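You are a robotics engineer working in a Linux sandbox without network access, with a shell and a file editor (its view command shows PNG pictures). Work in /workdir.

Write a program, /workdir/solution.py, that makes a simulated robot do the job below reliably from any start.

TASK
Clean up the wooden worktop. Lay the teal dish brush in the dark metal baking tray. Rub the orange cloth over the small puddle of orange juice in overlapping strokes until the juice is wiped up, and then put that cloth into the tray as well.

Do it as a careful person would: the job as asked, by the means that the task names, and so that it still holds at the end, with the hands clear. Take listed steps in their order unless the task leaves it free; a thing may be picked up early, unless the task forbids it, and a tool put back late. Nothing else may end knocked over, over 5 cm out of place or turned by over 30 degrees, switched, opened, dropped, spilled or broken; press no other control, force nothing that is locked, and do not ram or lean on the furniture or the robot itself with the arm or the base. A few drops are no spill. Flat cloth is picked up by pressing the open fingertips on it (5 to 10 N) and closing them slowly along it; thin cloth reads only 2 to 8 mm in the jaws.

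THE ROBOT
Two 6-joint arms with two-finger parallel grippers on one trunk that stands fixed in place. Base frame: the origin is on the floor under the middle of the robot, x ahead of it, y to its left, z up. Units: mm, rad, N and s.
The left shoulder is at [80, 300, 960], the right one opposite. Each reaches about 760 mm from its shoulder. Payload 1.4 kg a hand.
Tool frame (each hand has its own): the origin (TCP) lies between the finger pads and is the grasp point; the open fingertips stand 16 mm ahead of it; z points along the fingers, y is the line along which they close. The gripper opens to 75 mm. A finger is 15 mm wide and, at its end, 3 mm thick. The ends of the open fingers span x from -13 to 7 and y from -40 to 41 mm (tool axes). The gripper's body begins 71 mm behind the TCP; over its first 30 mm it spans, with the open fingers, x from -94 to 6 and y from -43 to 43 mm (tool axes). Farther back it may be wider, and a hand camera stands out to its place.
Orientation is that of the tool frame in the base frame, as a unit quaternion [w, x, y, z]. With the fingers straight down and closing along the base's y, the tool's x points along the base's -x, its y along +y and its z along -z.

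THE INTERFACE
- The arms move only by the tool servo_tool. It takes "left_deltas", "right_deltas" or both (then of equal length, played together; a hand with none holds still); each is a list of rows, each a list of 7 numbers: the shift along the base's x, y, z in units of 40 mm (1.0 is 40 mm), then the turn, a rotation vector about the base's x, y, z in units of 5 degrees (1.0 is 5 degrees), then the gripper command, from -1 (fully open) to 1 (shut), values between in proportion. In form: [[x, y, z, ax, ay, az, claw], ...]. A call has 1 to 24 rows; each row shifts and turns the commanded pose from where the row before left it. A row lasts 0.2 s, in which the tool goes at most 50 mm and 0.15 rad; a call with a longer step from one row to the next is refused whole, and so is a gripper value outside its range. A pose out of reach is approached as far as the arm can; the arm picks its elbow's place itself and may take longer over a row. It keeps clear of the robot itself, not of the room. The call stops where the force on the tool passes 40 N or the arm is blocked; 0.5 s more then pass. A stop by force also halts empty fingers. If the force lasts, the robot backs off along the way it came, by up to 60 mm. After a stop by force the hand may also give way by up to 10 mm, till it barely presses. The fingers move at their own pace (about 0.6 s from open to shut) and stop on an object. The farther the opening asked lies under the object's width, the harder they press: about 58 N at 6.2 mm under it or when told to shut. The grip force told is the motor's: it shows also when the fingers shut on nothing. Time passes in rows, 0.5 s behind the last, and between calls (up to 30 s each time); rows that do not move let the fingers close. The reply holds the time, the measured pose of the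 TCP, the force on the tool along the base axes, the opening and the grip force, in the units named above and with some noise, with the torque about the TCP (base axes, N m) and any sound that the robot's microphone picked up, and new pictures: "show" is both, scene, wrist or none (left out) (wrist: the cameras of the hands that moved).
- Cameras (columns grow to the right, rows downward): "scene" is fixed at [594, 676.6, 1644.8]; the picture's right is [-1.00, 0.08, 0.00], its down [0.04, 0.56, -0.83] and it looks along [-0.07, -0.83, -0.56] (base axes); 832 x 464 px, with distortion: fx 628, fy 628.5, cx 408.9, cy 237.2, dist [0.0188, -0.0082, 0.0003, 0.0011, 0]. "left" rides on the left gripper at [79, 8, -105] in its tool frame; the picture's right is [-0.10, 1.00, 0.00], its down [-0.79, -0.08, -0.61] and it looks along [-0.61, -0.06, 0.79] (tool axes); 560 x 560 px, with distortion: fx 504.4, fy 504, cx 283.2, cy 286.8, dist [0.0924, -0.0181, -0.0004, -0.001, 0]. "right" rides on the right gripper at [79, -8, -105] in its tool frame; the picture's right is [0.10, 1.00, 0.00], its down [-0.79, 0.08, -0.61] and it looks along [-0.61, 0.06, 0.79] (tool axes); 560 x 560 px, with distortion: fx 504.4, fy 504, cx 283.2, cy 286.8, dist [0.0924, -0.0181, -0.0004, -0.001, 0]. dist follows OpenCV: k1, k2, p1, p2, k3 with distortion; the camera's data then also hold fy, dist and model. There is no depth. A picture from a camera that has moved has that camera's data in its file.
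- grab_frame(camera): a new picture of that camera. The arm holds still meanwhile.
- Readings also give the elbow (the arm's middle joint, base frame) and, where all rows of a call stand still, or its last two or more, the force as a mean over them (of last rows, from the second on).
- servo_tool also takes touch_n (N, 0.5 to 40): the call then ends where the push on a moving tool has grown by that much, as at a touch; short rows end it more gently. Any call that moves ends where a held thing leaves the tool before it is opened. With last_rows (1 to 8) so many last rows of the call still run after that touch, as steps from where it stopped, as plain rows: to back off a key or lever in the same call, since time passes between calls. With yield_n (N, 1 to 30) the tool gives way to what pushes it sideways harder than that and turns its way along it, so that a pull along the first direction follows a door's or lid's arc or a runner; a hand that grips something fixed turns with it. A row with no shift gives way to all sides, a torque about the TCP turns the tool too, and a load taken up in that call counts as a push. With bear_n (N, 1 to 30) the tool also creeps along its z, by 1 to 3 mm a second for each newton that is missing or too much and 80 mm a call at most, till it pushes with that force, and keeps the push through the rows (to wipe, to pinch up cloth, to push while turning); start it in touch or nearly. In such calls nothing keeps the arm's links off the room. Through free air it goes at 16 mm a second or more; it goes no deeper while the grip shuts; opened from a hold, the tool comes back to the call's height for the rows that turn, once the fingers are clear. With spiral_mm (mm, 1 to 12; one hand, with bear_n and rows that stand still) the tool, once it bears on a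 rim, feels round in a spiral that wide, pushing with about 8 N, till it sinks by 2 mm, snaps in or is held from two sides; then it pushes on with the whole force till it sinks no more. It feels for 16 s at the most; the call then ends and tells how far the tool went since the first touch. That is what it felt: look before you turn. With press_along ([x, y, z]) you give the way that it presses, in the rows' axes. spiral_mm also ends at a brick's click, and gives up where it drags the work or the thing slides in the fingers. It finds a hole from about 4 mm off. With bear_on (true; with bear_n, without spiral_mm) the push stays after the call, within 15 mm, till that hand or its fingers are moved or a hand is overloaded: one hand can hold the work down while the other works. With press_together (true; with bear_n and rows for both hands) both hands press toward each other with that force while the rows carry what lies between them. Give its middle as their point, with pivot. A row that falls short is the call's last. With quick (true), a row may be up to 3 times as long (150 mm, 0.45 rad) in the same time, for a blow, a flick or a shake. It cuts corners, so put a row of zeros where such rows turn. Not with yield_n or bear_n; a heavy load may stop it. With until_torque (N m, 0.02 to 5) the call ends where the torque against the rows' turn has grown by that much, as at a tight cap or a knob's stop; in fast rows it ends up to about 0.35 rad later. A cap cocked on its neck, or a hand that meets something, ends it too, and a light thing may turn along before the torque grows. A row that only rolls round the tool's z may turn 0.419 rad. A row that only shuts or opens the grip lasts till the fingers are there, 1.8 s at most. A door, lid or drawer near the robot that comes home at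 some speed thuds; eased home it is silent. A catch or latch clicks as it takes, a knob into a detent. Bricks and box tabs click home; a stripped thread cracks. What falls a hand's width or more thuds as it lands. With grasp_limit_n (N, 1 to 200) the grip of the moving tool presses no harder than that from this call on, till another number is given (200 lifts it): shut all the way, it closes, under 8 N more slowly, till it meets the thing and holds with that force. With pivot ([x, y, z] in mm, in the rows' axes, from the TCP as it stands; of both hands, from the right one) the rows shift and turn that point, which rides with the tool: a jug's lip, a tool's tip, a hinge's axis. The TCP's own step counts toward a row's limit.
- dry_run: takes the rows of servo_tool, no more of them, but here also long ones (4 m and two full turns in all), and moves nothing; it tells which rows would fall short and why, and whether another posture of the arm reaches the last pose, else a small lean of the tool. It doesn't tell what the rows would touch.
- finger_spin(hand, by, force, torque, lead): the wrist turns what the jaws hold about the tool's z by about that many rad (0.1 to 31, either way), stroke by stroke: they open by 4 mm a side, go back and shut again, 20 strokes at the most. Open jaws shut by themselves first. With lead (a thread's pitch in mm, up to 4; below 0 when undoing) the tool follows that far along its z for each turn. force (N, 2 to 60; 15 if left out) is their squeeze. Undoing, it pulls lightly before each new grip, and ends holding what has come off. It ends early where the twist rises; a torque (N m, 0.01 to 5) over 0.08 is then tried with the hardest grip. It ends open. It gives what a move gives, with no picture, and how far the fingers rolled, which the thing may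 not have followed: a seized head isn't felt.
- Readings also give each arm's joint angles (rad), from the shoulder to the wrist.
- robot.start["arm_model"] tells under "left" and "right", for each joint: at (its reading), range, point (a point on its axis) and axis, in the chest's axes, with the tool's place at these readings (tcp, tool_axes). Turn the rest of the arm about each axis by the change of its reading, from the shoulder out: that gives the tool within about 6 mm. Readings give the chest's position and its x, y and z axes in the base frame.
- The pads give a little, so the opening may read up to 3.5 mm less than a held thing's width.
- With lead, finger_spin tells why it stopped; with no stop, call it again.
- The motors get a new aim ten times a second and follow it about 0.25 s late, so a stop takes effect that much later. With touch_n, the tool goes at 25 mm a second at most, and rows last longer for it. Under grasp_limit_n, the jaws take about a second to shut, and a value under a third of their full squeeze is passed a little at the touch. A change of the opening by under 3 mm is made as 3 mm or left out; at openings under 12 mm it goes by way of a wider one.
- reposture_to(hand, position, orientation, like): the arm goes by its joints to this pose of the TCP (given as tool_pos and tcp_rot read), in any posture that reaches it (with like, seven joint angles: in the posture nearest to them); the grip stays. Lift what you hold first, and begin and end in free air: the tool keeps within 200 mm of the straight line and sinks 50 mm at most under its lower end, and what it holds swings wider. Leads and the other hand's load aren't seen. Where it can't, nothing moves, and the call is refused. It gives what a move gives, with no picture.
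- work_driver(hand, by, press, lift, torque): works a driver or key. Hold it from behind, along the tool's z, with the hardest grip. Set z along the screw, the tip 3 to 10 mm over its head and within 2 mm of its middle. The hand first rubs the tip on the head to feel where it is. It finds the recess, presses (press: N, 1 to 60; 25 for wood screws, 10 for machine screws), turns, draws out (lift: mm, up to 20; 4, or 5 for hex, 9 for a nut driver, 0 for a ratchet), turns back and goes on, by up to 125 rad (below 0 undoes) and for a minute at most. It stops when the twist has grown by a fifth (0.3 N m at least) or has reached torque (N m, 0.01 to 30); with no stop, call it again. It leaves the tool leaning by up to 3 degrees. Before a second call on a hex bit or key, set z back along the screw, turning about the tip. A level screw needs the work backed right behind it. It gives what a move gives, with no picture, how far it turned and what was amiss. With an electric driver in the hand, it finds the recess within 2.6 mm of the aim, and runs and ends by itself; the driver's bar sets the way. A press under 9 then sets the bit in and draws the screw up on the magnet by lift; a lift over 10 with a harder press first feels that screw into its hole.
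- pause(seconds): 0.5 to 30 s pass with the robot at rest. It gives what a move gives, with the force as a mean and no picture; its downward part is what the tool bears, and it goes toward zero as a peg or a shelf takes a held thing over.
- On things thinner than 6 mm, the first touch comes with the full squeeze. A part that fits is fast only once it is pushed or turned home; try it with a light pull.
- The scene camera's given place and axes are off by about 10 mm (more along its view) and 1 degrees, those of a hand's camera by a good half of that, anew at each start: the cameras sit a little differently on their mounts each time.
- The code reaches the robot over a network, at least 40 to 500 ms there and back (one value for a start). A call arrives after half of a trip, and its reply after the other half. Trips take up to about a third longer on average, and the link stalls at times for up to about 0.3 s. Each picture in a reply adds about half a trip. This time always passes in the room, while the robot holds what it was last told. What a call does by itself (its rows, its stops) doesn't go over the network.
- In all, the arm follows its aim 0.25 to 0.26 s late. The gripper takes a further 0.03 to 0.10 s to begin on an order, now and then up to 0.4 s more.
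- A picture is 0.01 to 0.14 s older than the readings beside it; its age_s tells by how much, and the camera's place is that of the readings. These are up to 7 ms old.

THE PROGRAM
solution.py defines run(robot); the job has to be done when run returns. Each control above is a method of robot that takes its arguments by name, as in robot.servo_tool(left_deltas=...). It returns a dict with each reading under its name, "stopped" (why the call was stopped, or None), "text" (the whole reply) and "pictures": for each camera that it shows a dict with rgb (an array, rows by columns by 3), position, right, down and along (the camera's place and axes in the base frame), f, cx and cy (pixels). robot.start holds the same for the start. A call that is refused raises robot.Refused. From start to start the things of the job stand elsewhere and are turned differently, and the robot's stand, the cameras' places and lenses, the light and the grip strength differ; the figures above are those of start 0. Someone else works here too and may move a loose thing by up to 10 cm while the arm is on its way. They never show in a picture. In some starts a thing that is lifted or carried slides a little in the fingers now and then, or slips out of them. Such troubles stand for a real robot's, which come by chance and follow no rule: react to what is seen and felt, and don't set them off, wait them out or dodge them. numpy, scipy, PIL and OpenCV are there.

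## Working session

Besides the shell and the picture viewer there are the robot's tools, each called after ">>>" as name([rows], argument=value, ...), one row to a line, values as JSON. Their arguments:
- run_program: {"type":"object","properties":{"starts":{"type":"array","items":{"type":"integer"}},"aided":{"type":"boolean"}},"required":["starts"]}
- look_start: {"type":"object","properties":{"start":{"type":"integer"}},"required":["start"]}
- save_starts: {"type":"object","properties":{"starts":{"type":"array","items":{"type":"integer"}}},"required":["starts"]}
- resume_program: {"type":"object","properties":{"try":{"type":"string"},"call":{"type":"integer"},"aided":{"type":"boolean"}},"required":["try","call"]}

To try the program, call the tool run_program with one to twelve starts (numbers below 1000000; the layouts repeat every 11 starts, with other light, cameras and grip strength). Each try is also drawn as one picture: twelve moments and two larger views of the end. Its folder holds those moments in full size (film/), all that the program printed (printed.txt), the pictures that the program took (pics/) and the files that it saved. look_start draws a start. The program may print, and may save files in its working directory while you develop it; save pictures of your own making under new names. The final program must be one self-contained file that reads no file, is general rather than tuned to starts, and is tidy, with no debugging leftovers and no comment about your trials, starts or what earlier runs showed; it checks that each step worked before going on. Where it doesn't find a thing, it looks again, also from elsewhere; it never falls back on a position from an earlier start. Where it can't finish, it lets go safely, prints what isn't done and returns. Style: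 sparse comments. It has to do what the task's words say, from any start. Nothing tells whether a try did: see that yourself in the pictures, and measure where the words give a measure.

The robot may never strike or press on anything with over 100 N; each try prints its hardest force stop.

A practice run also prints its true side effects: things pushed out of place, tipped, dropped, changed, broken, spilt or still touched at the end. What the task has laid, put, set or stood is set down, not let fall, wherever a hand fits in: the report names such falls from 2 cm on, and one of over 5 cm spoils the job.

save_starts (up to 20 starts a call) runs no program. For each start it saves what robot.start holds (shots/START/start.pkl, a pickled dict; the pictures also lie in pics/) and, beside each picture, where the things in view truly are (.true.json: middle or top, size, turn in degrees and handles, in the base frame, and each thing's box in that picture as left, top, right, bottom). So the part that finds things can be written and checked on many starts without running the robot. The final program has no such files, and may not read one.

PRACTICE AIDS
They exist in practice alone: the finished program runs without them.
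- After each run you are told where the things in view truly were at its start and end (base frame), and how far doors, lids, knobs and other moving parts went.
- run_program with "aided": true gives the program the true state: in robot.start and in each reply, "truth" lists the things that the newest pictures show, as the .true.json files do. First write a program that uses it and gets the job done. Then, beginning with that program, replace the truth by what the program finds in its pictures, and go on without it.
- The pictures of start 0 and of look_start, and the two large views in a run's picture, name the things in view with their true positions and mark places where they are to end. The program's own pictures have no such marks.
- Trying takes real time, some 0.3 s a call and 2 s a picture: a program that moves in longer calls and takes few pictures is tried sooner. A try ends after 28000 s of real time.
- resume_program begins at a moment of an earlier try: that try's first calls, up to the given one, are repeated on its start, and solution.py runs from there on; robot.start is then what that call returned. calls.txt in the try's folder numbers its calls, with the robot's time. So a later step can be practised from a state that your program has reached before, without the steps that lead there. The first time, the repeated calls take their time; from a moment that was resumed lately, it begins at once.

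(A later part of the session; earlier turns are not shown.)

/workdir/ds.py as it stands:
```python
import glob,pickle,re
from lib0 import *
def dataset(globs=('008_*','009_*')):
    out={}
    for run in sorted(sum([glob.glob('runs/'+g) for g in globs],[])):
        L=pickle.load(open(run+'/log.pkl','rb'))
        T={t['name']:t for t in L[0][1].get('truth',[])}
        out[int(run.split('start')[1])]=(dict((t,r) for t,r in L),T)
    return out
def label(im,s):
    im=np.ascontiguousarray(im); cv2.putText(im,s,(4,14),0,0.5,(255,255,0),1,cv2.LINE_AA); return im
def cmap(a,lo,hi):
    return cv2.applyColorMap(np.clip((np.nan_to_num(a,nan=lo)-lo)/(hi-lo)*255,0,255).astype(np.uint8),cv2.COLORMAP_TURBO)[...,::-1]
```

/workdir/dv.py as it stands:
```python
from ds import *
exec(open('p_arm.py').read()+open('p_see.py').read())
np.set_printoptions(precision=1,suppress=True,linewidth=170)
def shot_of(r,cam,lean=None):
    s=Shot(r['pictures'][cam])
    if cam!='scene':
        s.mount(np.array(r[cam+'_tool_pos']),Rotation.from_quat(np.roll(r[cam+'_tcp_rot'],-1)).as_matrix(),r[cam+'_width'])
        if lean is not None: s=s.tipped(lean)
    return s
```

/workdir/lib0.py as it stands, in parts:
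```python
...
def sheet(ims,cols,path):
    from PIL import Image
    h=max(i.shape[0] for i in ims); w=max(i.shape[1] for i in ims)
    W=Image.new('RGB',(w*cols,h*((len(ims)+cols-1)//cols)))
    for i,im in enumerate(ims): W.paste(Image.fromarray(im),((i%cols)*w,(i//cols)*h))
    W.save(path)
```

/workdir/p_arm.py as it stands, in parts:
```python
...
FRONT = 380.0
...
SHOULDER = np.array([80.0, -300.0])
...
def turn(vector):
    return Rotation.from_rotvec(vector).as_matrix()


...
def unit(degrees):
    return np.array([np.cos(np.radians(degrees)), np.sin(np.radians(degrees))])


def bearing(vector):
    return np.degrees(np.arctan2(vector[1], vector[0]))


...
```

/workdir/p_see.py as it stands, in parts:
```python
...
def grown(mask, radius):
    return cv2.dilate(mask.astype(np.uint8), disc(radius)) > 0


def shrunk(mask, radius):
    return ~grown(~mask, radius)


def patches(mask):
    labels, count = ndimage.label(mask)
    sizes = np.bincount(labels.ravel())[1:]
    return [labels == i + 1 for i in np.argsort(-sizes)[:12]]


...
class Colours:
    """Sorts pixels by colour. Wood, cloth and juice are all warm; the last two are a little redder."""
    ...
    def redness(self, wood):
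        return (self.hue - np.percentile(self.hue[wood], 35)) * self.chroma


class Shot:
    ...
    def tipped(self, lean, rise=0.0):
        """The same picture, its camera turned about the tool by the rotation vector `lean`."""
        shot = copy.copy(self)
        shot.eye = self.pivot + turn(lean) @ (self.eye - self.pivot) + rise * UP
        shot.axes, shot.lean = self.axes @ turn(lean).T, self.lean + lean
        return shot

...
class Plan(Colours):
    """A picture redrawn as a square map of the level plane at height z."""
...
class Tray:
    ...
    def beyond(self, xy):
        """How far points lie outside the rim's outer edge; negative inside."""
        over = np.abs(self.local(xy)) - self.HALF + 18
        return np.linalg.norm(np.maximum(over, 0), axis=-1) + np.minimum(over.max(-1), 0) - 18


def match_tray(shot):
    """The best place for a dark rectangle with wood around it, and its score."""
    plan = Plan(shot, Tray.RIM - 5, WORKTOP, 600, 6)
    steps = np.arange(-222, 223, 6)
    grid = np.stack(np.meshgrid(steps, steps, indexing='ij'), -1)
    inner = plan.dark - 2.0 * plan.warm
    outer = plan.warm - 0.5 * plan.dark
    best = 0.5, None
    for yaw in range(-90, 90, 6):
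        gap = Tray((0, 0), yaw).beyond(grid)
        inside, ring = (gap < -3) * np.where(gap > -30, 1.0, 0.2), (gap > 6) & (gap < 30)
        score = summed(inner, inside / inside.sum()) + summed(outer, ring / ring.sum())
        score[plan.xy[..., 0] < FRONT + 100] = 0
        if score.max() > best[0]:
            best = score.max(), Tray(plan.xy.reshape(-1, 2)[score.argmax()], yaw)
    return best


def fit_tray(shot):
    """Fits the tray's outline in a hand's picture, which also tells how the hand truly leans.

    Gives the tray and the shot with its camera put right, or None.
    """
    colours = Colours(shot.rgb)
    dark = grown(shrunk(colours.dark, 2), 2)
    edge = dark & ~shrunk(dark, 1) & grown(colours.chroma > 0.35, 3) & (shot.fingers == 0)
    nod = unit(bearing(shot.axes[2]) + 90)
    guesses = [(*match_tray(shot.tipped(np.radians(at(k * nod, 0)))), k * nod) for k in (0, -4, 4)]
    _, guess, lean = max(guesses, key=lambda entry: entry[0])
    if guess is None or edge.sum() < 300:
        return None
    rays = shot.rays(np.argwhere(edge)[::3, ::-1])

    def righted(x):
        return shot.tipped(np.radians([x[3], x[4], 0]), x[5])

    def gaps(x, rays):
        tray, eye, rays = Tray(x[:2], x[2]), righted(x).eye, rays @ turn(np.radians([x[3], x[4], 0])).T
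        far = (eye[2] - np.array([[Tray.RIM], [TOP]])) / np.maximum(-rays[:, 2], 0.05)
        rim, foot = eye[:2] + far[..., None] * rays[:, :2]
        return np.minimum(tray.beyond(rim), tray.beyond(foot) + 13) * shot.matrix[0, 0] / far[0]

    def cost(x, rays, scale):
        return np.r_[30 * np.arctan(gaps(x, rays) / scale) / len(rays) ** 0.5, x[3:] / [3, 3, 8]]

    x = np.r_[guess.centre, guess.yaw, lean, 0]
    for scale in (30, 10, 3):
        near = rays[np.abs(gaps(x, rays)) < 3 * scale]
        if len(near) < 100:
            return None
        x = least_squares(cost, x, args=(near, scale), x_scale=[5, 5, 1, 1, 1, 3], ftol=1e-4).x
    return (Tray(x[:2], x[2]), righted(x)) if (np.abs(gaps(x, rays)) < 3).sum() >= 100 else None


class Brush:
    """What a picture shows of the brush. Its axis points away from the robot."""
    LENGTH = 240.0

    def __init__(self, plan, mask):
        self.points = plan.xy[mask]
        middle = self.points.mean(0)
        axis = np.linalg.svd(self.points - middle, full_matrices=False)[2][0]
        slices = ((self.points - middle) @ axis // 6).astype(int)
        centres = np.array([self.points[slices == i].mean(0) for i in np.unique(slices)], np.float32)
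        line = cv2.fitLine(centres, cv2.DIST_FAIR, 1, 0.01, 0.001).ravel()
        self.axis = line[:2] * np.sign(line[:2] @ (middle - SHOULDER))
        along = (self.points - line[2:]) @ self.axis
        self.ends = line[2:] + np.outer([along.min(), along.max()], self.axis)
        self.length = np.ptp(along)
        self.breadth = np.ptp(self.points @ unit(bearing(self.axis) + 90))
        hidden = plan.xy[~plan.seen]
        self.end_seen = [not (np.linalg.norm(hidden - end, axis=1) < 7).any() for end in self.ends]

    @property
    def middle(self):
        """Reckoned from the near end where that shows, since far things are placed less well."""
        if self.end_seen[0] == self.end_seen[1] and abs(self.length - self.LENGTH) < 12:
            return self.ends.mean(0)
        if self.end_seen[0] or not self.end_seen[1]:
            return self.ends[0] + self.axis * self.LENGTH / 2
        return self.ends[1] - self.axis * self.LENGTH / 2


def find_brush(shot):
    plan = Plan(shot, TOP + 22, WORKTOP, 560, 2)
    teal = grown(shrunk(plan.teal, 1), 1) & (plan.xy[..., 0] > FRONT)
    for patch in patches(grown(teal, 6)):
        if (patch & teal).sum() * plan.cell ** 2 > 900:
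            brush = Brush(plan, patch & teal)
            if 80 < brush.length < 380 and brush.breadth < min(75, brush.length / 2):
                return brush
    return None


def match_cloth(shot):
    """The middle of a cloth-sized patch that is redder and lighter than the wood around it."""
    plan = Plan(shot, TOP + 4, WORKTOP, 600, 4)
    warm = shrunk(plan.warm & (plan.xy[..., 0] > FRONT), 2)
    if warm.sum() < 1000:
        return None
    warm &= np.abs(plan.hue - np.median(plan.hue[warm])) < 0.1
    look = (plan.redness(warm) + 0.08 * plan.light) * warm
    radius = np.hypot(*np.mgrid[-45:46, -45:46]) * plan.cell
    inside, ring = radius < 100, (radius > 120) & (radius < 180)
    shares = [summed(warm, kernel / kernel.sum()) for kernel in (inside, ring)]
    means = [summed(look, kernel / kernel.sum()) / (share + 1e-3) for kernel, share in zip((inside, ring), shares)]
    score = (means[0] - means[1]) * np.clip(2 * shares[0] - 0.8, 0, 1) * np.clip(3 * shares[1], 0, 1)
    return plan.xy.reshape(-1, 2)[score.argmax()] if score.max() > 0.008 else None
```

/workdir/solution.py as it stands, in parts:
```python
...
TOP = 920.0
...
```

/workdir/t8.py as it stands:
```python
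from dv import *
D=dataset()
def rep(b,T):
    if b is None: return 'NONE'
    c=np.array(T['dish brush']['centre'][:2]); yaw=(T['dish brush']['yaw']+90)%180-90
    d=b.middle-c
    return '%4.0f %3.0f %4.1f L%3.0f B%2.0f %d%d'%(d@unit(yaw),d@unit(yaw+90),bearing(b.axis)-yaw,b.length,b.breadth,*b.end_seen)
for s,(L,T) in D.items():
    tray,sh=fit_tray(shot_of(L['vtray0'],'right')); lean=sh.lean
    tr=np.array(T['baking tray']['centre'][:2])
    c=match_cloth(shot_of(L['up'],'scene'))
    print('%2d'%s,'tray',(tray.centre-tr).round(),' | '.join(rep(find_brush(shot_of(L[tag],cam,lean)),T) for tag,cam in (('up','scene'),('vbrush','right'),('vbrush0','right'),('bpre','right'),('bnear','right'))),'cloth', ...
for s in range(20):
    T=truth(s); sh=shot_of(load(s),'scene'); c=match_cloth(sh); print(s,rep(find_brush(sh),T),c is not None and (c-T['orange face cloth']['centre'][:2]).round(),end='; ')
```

View /workdir/pics/a.png

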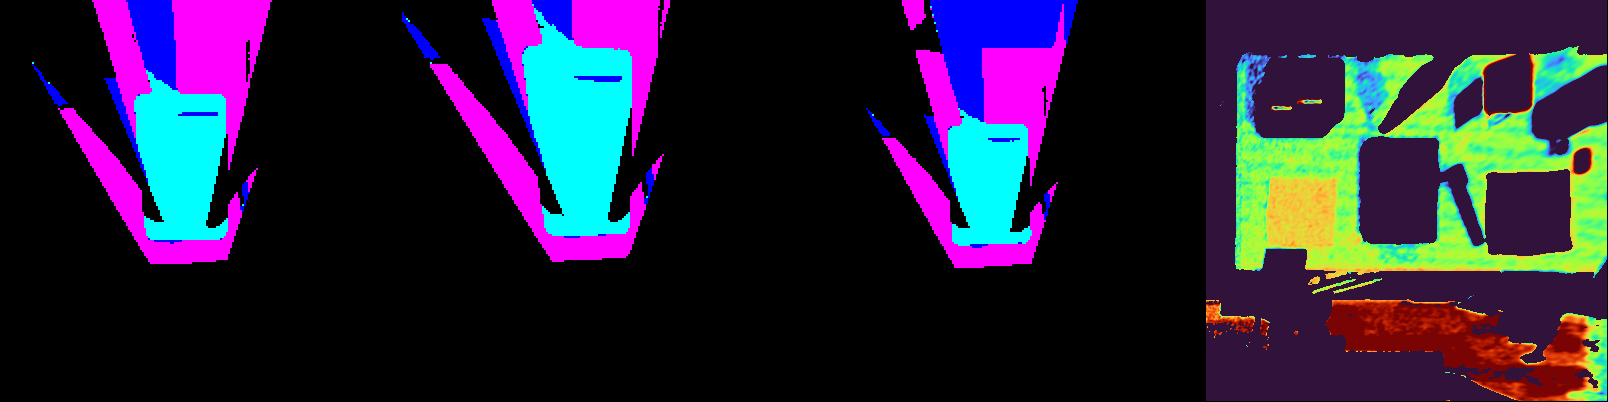

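```bash
cd /workdir && python3 - <<'E'
s=open('p_see.py').read()
s=s.replace('''    """The best place for a dark rectangle with wood around it, and its score."""''','''    """The best place for a dark rectangle with wood around it."""''')
s=s.replace('''    outer = plan.warm - 0.5 * plan.dark
''','''    outer = plan.warm - (0.5 if shot.pivot is None else 1.5) * plan.dark
''')
s=s.replace("        score[plan.xy[..., 0] < FRONT + 100] = 0\n","        score[np.abs(plan.xy[..., 0] - FRONT - 300) > 200] = 0\n")
s=s.replace("    return best\n","    return best[1]\n")
i=s.index('def fit_tray'); j=s.index('class Brush')
s=s[:i]+'''def fit_tray(shot):
    """Fits the tray's outline in a hand's picture, which also tells how the hand truly leans.

    Gives the tray and the shot with its camera put right, or None.
    """
    colours = Colours(shot.rgb)
    dark = grown(shrunk(colours.dark, 2), 2)
    edge = dark & ~shrunk(dark, 1) & grown(colours.chroma > 0.35, 3) & (shot.fingers == 0)
    if edge.sum() < 300:
        return None
    rays = shot.rays(np.argwhere(edge)[::3, ::-1])

    def righted(x):
        return shot.tipped(np.radians([x[3], x[4], 0]), x[5])

    def gaps(x, rays):
        tray, eye, rays = Tray(x[:2], x[2]), righted(x).eye, rays @ turn(np.radians([x[3], x[4], 0])).T
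        far = (eye[2] - np.array([[Tray.RIM], [TOP]])) / np.maximum(-rays[:, 2], 0.05)
        rim, foot = eye[:2] + far[..., None] * rays[:, :2]
        return np.minimum(tray.beyond(rim), tray.beyond(foot) + 13) * shot.matrix[0, 0] / far[0]

    def cost(x, rays, scale):
        return np.r_[30 * np.arctan(gaps(x, rays) / scale) / len(rays) ** 0.5, x[3:] / [3, 3, 8]]

    best = 100, None
    for nod in (0, -4, 4):
        x = np.r_[0, 0, 0, nod * unit(bearing(shot.axes[2]) + 90), 0]
        guess = match_tray(righted(x))
        if guess is None:
            continue
        x[:3] = *guess.centre, guess.yaw
        for scale in (30, 10, 3):
            near = rays[np.abs(gaps(x, rays)) < 3 * scale]
            if len(near) > 20:
                x = least_squares(cost, x, args=(near, scale), x_scale=[5, 5, 1, 1, 1, 3], ftol=1e-4).x
        support = np.exp(-(gaps(x, rays) / 3) ** 2).sum()
        if support > best[0]:
            best = support, (Tray(x[:2], x[2]), righted(x))
    return best[1]


'''+s[j:]
s=s.replace('''    look = (plan.redness(warm) + 0.08 * plan.light) * warm
''','''    look = plan.redness(warm) + 0.08 * plan.light
    look = np.clip(look - np.median(look[warm]), -0.02, 0.04) * warm
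''')
s=s.replace("score = (means[0] - means[1]) *","score = (means[0] - np.maximum(means[1], 0)) *")
open('p_see.py','w').write(s)
E
python3 t8.py
```

```text
 1 tray [ 5. -6.]    3  -8  1.0 L251 B31 11 |  -11   5  0.1 L235 B30 11 |    5  -5  0.5 L245 B30 01 |   13  -5  0.1 L233 B31 01 |   20  -7 -0.2 L235 B30 01 cloth [  6. -14.]
 2 tray [18.  1.]    6  -5 -0.3 L230 B31 11 |    3   3  1.4 L216 B30 11 |   10   4  1.0 L213 B31 11 |  -33   0  0.5 L198 B31 01 | NONE cloth [-4. -4.]
 4 tray [-3.  4.]    3  -5 -7.4 L232 B38 11 |    8   9 -3.0 L244 B34 11 |    1   6 -1.3 L234 B31 01 |   19   5  0.7 L235 B31 01 |   27   5  0.9 L239 B30 01 cloth [10. -2.]
 5 tray [-1.  3.]    4  -7  5.4 L230 B33 11 |  -10 -15  4.6 L247 B36 11 |    7  -5  4.0 L240 B35 01 |   13 -11  2.7 L239 B38 01 |  -59 -12  3.2 L157 B42 01 cloth [ -2. -14.]
 6 tray [6. 5.]   17  13  6.0 L217 B36 11 |   19 -17 -0.3 L247 B33 11 |   13  -1 -0.9 L237 B33 11 |   12   0 -0.2 L239 B34 01 |    9  -4 -0.7 L227 B35 01 cloth [30.  8.]
 7 tray [-1. -3.]    2 -24 -0.9 L222 B28 11 |    9 -17 -0.6 L242 B34 11 |    1  -9 -2.1 L235 B33 11 |    4  -9 -2.6 L231 B34 01 |  -52  -1 -2.8 L167 B35 01 cloth [-10. -24.]
10 tray [-0. -5.]   26  56  6.3 L224 B38 11 |   -7   9  3.0 L228 B32 11 |  -11  -6  2.5 L222 B33 01 |  -21  -8  0.9 L201 B33 01 |  -82  -8  1.5 L136 B34 01 cloth [ 6. 28.]
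11 tray [-2. -7.]  -20  13  0.9 L244 B28 11 |   -2  -1 -3.4 L260 B34 11 |   31  -8 -2.2 L272 B34 01 |   69  -9 -0.5 L300 B35 01 |   16  -6  0.1 L235 B36 01 cloth [-28.   4.]
14 tray [6. 6.]  -48  12  2.2 L218 B33 11 |   -3 -11 -0.2 L229 B31 11 |    6  -4 -0.7 L221 B32 11 |   -8  -1 -0.5 L218 B33 01 |  -13  -3 -1.2 L205 B34 01 cloth [-38.  16.]
23 tray [ 7. -1.]  -11 -22 -7.3 L261 B34 11 |    0   2 -1.0 L235 B30 11 |   -2  -1  0.4 L239 B29 01 |    2  -1  0.1 L225 B29 01 |    2  -2 -0.1 L219 B28 01 cloth [  6. -14.]
35 tray [ 6. -2.]    3   2 -1.9 L217 B32 11 |   -0   7  0.9 L225 B32 11 |  -15   4 -0.1 L221 B33 01 |  -31   2 -0.8 L201 B33 01 | NONE cloth [-4. -4.]
49 tray [4. 8.]    2 -13  5.4 L236 B34 11 |   -2 -17  4.5 L242 B35 11 |   -5  -2  3.6 L228 B34 01 |   -0  -7  2.5 L225 B36 01 |  -61  -7  2.9 L154 B38 01 cloth [  2. -14.]
 8 tray [14. -8.]  -14 -10 -0.9 L243 B28 11 |    6  -0 -5.9 L242 B31 11 |   24   2 -4.8 L261 B31 01 |   35   3 -3.0 L270 B28 01 |  -16   8 -2.0 L208 B30 01 cloth [-16. -20.]
 9 tray [ 5. -4.]  -13  -2 -4.6 L237 B34 11 |    4  -8 -4.6 L255 B33 11 |   25  -1 -3.1 L264 B31 01 |   63  -1 -1.5 L296 B32 01 |   83   3 -1.0 L306 B32 01 cloth [-12.  -6.]
0    4  -2 -6.8 L233 B37 11 [ 0. -8.]; 1    3  -8  1.0 L251 B31 11 [  2. -14.]; 2    6  -5 -0.3 L230 B31 11 [-4. -4.]; 3   28   1  1.6 L231 B34 11 [ 30. -20.]; 4   12  -7 -7.4 L227 B39 11 [10. -2.]; 5    4  -7  5.4 L230 B33 11 [ -2. -14.]; 6   18  13  6.1 L216 B37 11 [2. 8.]; 7    2 -24 -0.9 L222 B28 11 [-10. -24.]; 8  -14 -10 -0.9 L243 B28 11 [-16. -20.]; 9  -13  -1 -4.2 L237 B33 11 [-8. -6.]; 10   26  55  7.2 L225 B36 11 [14. 28.]; 11  -20  13  0.9 L244 B28 11 [-28.   4.]; 12   -2   4  2.5 L242 B31 11 [2. 6.]; 13   20   8 -1.2 L229 B32 11 [24. 12.]; 14  -48  12  2.2 L218 B33 11 [-42.  16.]; 15    3   3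 -6.2 L235 B37 11 [10. -2.]; 16   17   7  0.1 L232 B30 11 [26. 26.]; 17  -18  -6  1.7 L222 B35 11 [-14.   0.]; 18   15 -17 -5.2 L224 B34 11 [ 18. -24.]; 19   25 -14 -4.5 L246 B37 11 [20. -4.]; 
```

```bash
cd /workdir && python3 - <<'E'
s=open('p_see.py').read()
i=s.index('class Brush'); j=s.index('def match_cloth')
s=s[:i]+'''class Brush:
    """What a picture shows of the brush. Its axis points away from the robot."""
    LENGTH = 240.0
    LEVEL, TAIL, HEAD = TOP + 22, TOP + 11, TOP + 28

    def __init__(self, plan, mask, eye):
        self.fit(plan.xy[mask])
        hidden = plan.xy[~plan.seen]
        self.end_seen = [not (np.linalg.norm(hidden - end, axis=1) < 7).any() for end in self.ends]
        along = (self.points - self.ends[0]) @ self.axis
        widths = np.bincount((along // 6).astype(int).clip(0))
        self.head_far = np.flatnonzero(widths > 0.75 * widths.max()).mean() > len(widths) / 2
        from_head = self.length - along if self.head_far else along
        height = np.interp(from_head, [50, self.LENGTH], [self.HEAD, self.TAIL])
        self.fit(eye[:2] + (self.points - eye[:2]) * ((eye[2] - height) / (eye[2] - self.LEVEL))[:, None])

    def fit(self, points):
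        middle = points.mean(0)
        axis = np.linalg.svd(points - middle, full_matrices=False)[2][0]
        slices = ((points - middle) @ axis // 6).astype(int)
        centres = np.array([points[slices == i].mean(0) for i in np.unique(slices)], np.float32)
        line = cv2.fitLine(centres, cv2.DIST_FAIR, 1, 0.01, 0.001).ravel().astype(float)
        self.points, self.axis = points, line[:2] * np.copysign(1, line[:2] @ (middle - SHOULDER))
        along = (points - line[2:]) @ self.axis
        self.ends = line[2:] + np.outer([along.min(), along.max()], self.axis)
        self.length, self.breadth = np.ptp(along), np.ptp(points @ unit(bearing(self.axis) + 90))

    @property
    def middle(self):
        """Reckoned from the near end where that shows, since far things are placed less well."""
        if self.end_seen[0] == self.end_seen[1] and abs(self.length - self.LENGTH) < 12:
            return self.ends.mean(0)
        if self.end_seen[0] or not self.end_seen[1]:
            return self.ends[0] + self.axis * self.LENGTH / 2
        return self.ends[1] - self.axis * self.LENGTH / 2


def find_brush(shot):
    plan = Plan(shot, Brush.LEVEL, WORKTOP, 560, 2)
    teal = grown(shrunk(plan.teal, 1), 1) & (plan.xy[..., 0] > FRONT)
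    for patch in patches(grown(teal, 6)):
        if (patch & teal).sum() * plan.cell ** 2 > 900:
            brush = Brush(plan, patch & teal, shot.eye)
            if 80 < brush.length < 380 and brush.breadth < min(75, brush.length / 2):
                return brush
    return None


'''+s[j:]
open('p_see.py','w').write(s)
E
sed -i "s/b.length,b.breadth,\*b.end_seen)/b.length,b.breadth,*b.end_seen)+'NF'[int(b.head_far)]/" t8.py; python3 t8.py
```

```text
 1 tray [ 5. -6.]    4  -8  0.0 L239 B30 11F |  -13   5  0.6 L229 B29 11F |   -6  -5  0.0 L227 B29 01F |   -2  -5 -0.2 L210 B29 01F |   -0  -6 -0.5 L207 B29 01F cloth [  6. -14.]
 2 tray [18.  1.]    8  -4  1.3 L237 B31 11N |    2   3  0.2 L225 B30 11N |    2   4  1.0 L233 B30 11N |  -10   0  0.7 L228 B29 01N | NONE cloth [-4. -4.]
 4 tray [-3.  4.]    1  -5  0.4 L230 B40 11F |    5   9  0.5 L238 B34 11F |   -8   6  0.3 L221 B31 01F |    4   4  0.4 L212 B30 01F |    5   5  0.5 L209 B29 01F cloth [10. -2.]
 5 tray [-1.  3.]    5  -7  1.0 L230 B35 11N |  -12 -16  2.4 L255 B36 11N |   23  -5  2.7 L258 B35 01N |   38 -10  2.3 L267 B36 01N |  -51 -11  2.9 L169 B40 01N cloth [ -2. -14.]
 6 tray [6. 5.]    8  12  1.5 L232 B36 11N |   15 -17 -1.2 L258 B33 11N |   11  -1 -0.3 L259 B32 11N |   41   0 -0.1 L271 B32 01N |   43  -4 -0.6 L265 B33 01N cloth [30.  8.]
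 7 tray [-1. -3.]   -5 -24 -0.2 L233 B28 11N |    7 -17 -2.5 L253 B34 11N |    1  -9 -2.6 L254 B32 11N |   28 -10 -2.4 L258 B33 01N |  -41  -2 -2.4 L181 B32 01N cloth [-10. -24.]
10 tray [-0. -5.]   28  56 -1.9 L224 B41 11N |   -9   9  0.6 L236 B33 11N |    3  -5  1.1 L239 B33 01N |   -3  -7  0.8 L224 B31 01N |  -77  -7  1.2 L145 B31 01N cloth [ 6. 28.]
11 tray [-2. -7.]  -19  13  0.7 L231 B28 11F |   -1  -2 -1.0 L253 B35 11F |   20  -8 -0.8 L255 B34 01F |   45  -9 -0.4 L265 B34 01F |  -12  -6 -0.0 L196 B33 01F cloth [-28.   4.]
14 tray [6. 6.]  -51  12 -1.1 L226 B33 11N |    1 -11 -0.6 L237 B31 11N |    2  -4  0.2 L237 B31 11N |   12  -1 -0.1 L242 B32 01N |   10  -3 -0.8 L233 B32 01N cloth [-38.  16.]
23 tray [ 7. -1.]    0 -25 -1.0 L242 B37 11F |   -2   2 -0.5 L228 B29 11F |  -13  -1 -0.1 L221 B28 01F |  -12  -0 -0.3 L204 B27 01F |  -18  -2 -0.5 L193 B26 01F cloth [  6. -14.]
35 tray [ 6. -2.]   -6   2  0.2 L228 B32 11N |   -4   7 -0.2 L235 B31 11N |    3   4 -0.1 L242 B32 01N |   -7   1 -0.4 L231 B31 01N | NONE cloth [-4. -4.]
49 tray [4. 8.]    3 -13  0.6 L237 B36 11N |    3 -17  1.7 L250 B36 11N |    9  -1  2.4 L244 B33 01N |   21  -6  2.3 L250 B34 01N |  -54  -7  2.7 L165 B35 01N cloth [  2. -14.]
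 8 tray [14. -8.]  -14 -10 -0.6 L232 B28 11F |    4  -0 -3.5 L234 B31 11F |   12   3 -4.1 L243 B30 01F |   11   5 -4.4 L235 B28 01F |  -45  11 -4.0 L171 B27 01F cloth [-16. -20.]
 9 tray [ 5. -4.]  -13  -2 -0.2 L232 B33 11F |    9  -9 -2.7 L247 B33 11F |   14  -1 -2.6 L248 B30 01F |   39   0 -2.1 L261 B30 01F |   47   4 -2.2 L259 B32 01F cloth [-12.  -6.]
0    2  -2  1.2 L233 B37 11F [ 0. -8.]; 1    4  -8  0.0 L239 B30 11F [  2. -14.]; 2    8  -4  1.1 L237 B31 11N [-4. -4.]; 3   30   0 -2.7 L240 B34 11N [ 30. -20.]; 4   11  -5  0.3 L225 B40 11F [10. -2.]; 5    5  -7  1.0 L230 B35 11N [ -2. -14.]; 6    9  12  1.5 L231 B37 11N [2. 8.]; 7   -5 -24 -0.2 L233 B28 11N [-10. -24.]; 8  -14 -10 -0.7 L232 B28 11F [-16. -20.]; 9  -13  -3 -0.4 L232 B33 11F [-8. -6.]; 10   28  56 -1.8 L224 B41 11N [14. 28.]; 11  -19  13  0.7 L231 B27 11F [-28.   4.]; 12   -2   4 -0.4 L236 B32 11F [2. 6.]; 13   23   8  0.3 L243 B32 11N [24. 12.]; 14  -51  12 -1.2 L227 B32 11N [-42.  16.]; 15    2   3 -0.6 L236 B38 11F [10. -2.]; 16   20   7  0.0 L243 B30 11N [26. 26.]; 17  -26  -6 -1.4 L232 B35 11N [-14.   0.]; 18    9 -16 -1.1 L229 B34 11N [ 18. -24.]; 19   24 -15  1.7 L239 B39 11F [20. -4.]; 
```

```bash
cd /workdir && python3 - <<'E'
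s=open('p_see.py').read()
i=s.index('    @property\n    def middle'); j=s.index('def find_brush')
s=s[:i]+'''    def spot(self, along):
        """The point that far from the near end."""
        hidden = 0 if self.near_end_seen else max(25, self.LENGTH - self.length)
        return self.ends[0] + self.axis * (along - hidden)


'''+s[j:]
s=s.replace('''        hidden = plan.xy[~plan.seen]
        self.end_seen = [not (np.linalg.norm(hidden - end, axis=1) < 7).any() for end in self.ends]
''','''        self.near_end_seen = plan.seen[np.linalg.norm(plan.xy - self.ends[0], axis=-1) < 7].all()
''')
s+='''

def find_pinch(shot, near, tray):
    """The point well inside the cloth that lies nearest to the arm."""
    plan = Plan(shot, TOP + 4, near, 220, 2, blur=3)
    warm = shrunk(plan.warm, 2)
    bare = warm & (tray.beyond(plan.xy) > 0)
    if bare.sum() < 300:
        return None
    wood = np.percentile(plan.hue[bare], 15)
    cloth = warm & (((plan.hue - wood) * plan.chroma > 0.028) | (tray.beyond(plan.xy) < -6))
    cloth = grown(shrunk(cloth, 5), 5)
    distance = np.linalg.norm(plan.xy - near, axis=-1)
    pieces = [patch for patch in patches(cloth) if patch.sum() * plan.cell ** 2 > 4000]
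    if not pieces:
        return None
    cloth = ndimage.binary_fill_holes(min(pieces, key=lambda patch: distance[patch].min()))
    depth = ndimage.distance_transform_edt(cloth) * plan.cell
    inner = plan.xy[depth >= min(48, 0.8 * depth.max())]
    return inner[np.linalg.norm(inner - SHOULDER, axis=1).argmin()], plan, cloth


def wet_look(shot, near, reach):
    """A map in which the rims of puddles and drops stand out from the wood, and where it holds."""
    plan = Plan(shot, TOP + 1, near, reach, 1.5, blur=1.5)
    warm = shrunk(plan.warm, 3) & (plan.xy[..., 0] > FRONT)
    return plan, (plan.redness(warm) if warm.any() else plan.hue) * warm, warm


def find_puddle(shot, near):
    """The outline of a closed reddish rim of puddle size."""
    plan, red, warm = wet_look(shot, near, 180)
    radii = np.arange(8, 38)
    ways = np.array([unit(a) for a in range(0, 360, 15)])
    offsets = np.round(ways[:, None] * radii[:, None]).astype(int)
    centres = np.argwhere(shrunk(warm, 9)[::3, ::3]) * 3
    if not len(centres):
        return None
    i, j = np.moveaxis(centres[:, None, None] + offsets + radii[-1], -1, 0)
    profile, valid = np.pad(red, radii[-1])[i, j], np.pad(warm, radii[-1])[i, j]
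    valid = np.logical_and.accumulate(valid, axis=2)
    drop = np.where(valid[..., 4:], profile[..., :-4] - profile[..., 4:], 0)
    rims, steps = drop.argmax(2), drop.max(2)
    found = steps > 0.025
    sizes = np.where(found, radii[rims], np.nan)
    closed = found.sum(1) - 2 * (~found & valid[..., -1]).sum(1)
    even = (np.abs(sizes - np.roll(sizes, 1, axis=1)) < 3.5).sum(1)
    score = closed + even - 0.2 * np.nan_to_num(np.ptp(np.where(found, radii[rims], radii[rims].mean(1)[:, None]), axis=1))
    best = score.argmax()
    ends = np.where(found[best], radii[rims[best]], radii[0] + valid[best].sum(1))
    keep = found[best] | ~valid[best, :, -1]
    return score[best], (plan.xy[tuple(centres[best])] + ways * ends[:, None] * plan.cell)[keep], plan, red
'''
open('p_see.py','w').write(s)
E
cat > t10.py <<'E'
from dv import *
import time,sys
D=dataset(); ims=[]
def draw(plan,im,pts,c=(255,255,255),r=2):
    im=np.ascontiguousarray(im)
    for p in np.atleast_2d(pts):
        q=(p-plan.xy[0,0])/plan.cell; cv2.circle(im,(int(q[1]),int(q[0])),r,c,-1)
    return im
for s,(L,T) in D.items():
    tray,sh=fit_tray(shot_of(L['vtray0'],'right')); lean=sh.lean
    tr=np.array(T['baking tray']['centre'][:2]); cl=np.array(T['orange face cloth']['centre'][:2]); out=[]
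    for tag,cam,near in (('vpud','right',tr+[-145,130]),('lpud','left',tr+[-145,130]),('vtray0','right',tr+[-145,30]),('vcloth0','right',cl-50),('vbrush0','right',tr+[-100,-150]),('cpre','right',cl-50),('vcloth','right',cl-50)):
        f=find_puddle(shot_of(L[tag],cam,lean if cam=='right' else None),near)
        if f is None: out.append('None'); continue
        sc,pts,plan,red=f; out.append('%3.0f %s'%(sc,((pts.max(0)+pts.min(0))/2-tr).round() if sc>15 else '')+(str(np.ptp(pts,axis=0).round()) if sc>15 and tag=='vpud' else ''))
        if tag in('vpud','lpud'): ims.append(label(draw(plan,cmap(red,-0.06,0.08),pts)[::-1,::-1],'%d %s'%(s,tag)))
    for tag in ('vcloth0','cpre'):
        f=find_pinch(shot_of(L[tag],'right',lean),cl-50,tray)
        if f is None: out.append('None'); continue
        out.append(str((f[0]-cl).round())); ims.append(label(draw(f[1],(np.dstack([f[2],f[1].warm,f[1].seen])*200).astype(np.uint8),f[0],(255,0,0),4)[::-1,::-1],'%d %s'%(s,tag)))
    print(s,' | '.join(out))
sheet(ims,8,'pics/a.png')
E
python3 t10.py
```

```text
1  14  |  -6  |  10  |   6  |  -4  |   4  |  15  | [-44. -54.] | [-20. -46.]
2   5  |  26 [-140.  116.] |   9  |   7  |  -2  |   6  |  13  | [-50. -36.] | [-48. -36.]
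4  10  |   2  |  14  |   4  |   0  |  12  | -11  | [-52. -48.] | [-36. -42.]
5  20 [-141.  144.][68. 68.] |   2  |  -2  |   4  |  -4  |   1  |  -6  | [-44. -32.] | [38. 50.]
6  26 [-146.  146.][56. 60.] |  13  |  12  |  15  |  -4  |  20 [ 41. 221.] | -10  | [-54. -34.] | [-44. -34.]
7  23 [-137.  158.][62. 64.] |  -6  |  11  |   6  |  -4  |  18 [  6. 204.] |  -7  | [-58. -36.] | [-30. -46.]
10  17 [-147.  127.][74. 59.] |   3  |   9  |   8  |  -6  |   7  |  -6  | [-38. -60.] | [-36. -58.]
11  11  |  32 [-156.  167.] |  12  |  -1  |  -6  |   6  |  -6  | [-60. -18.] | [-56. -20.]
14  12  |  -4  |  11  |  14  |  -4  |   6  |  -4  | [-34. -36.] | [ -4. -36.]
23  10  |  -2  |  12  |   4  |  -4  |  16 [ 28. 204.] | -12  | [-48. -52.] | [-34. -52.]
35   6  |  29 [-126.  100.] |  14  |   6  |  -4  |   8  | -12  | [-56. -26.] | [-56. -26.]
49  22 [-143.  140.][66. 80.] | -10  |  15  |   2  |  -8  |   2  |  -4  | [-46. -28.] | [-30. -34.]
8   5  |  19 [-178.  149.] |  13  |   7  |  -4  |   7  |  -2  | [-52. -20.] | [-54. -18.]
9  10  |   6  |  16 [-10. 198.] |   4  |  -6  |  14  |  -9  | [-58. -46.] | [-52. -46.]
```

View /workdir/pics/a.png

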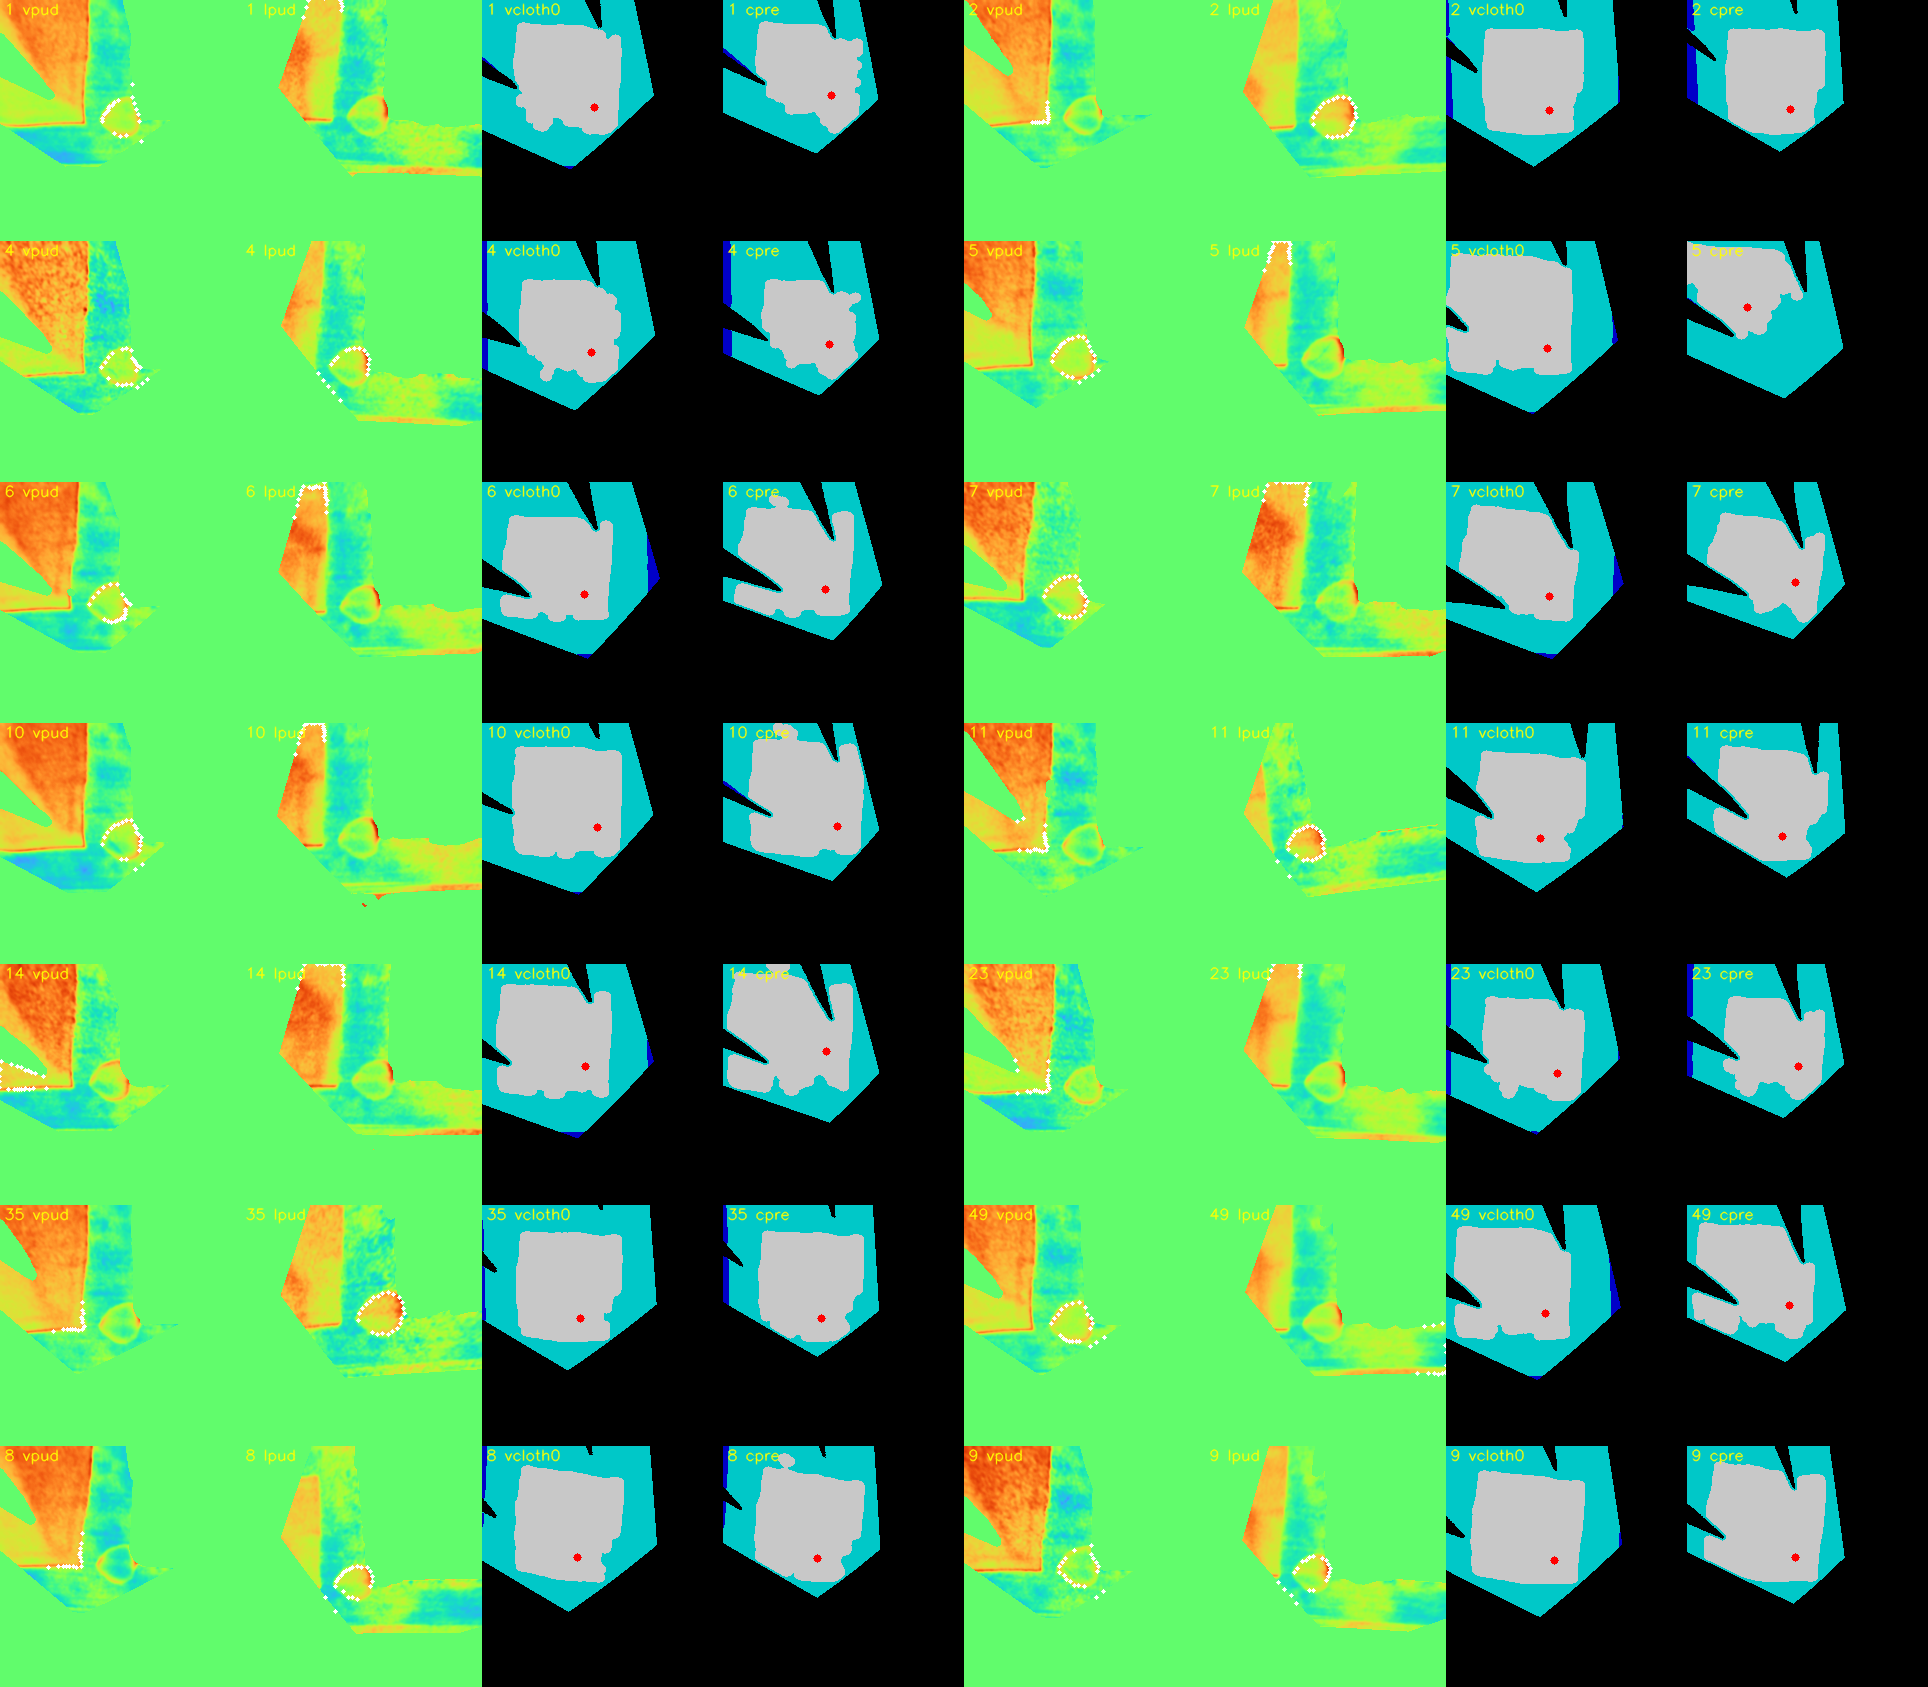

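```bash
cd /workdir && cat > t11.py <<'E'
from dv import *
D=dataset(); ims=[]
def ridge(f,warm,s):
    w=warm.astype(np.float32)
    b=lambda s:cv2.GaussianBlur(f*w,(0,0),s)/(cv2.GaussianBlur(w,(0,0),s)+1e-4)
    return (b(s)-b(3.2))*w
for s,(L,T) in D.items():
    tr=np.array(T['baking tray']['centre'][:2])
    for tag,cam in (('vpud','right'),('lpud','left')):
        p=Plan(shot_of(L[tag],cam),921,tr+[-135,140],100,1.25); w=shrunk(p.warm,2)
        red=p.redness(w)
        for f,k in ((red,0.015),(-p.chroma,0.05),(red-0.2*p.chroma,0.025)):
            ims.append(label(cmap(np.where(w,ridge(f,w,1.2),-1),-k,k)[::-1,::-1],'%d %s'%(s,tag)))
sheet(ims,12,'pics/a.png')
E
python3 t11.py
```

```text
(no output)
```

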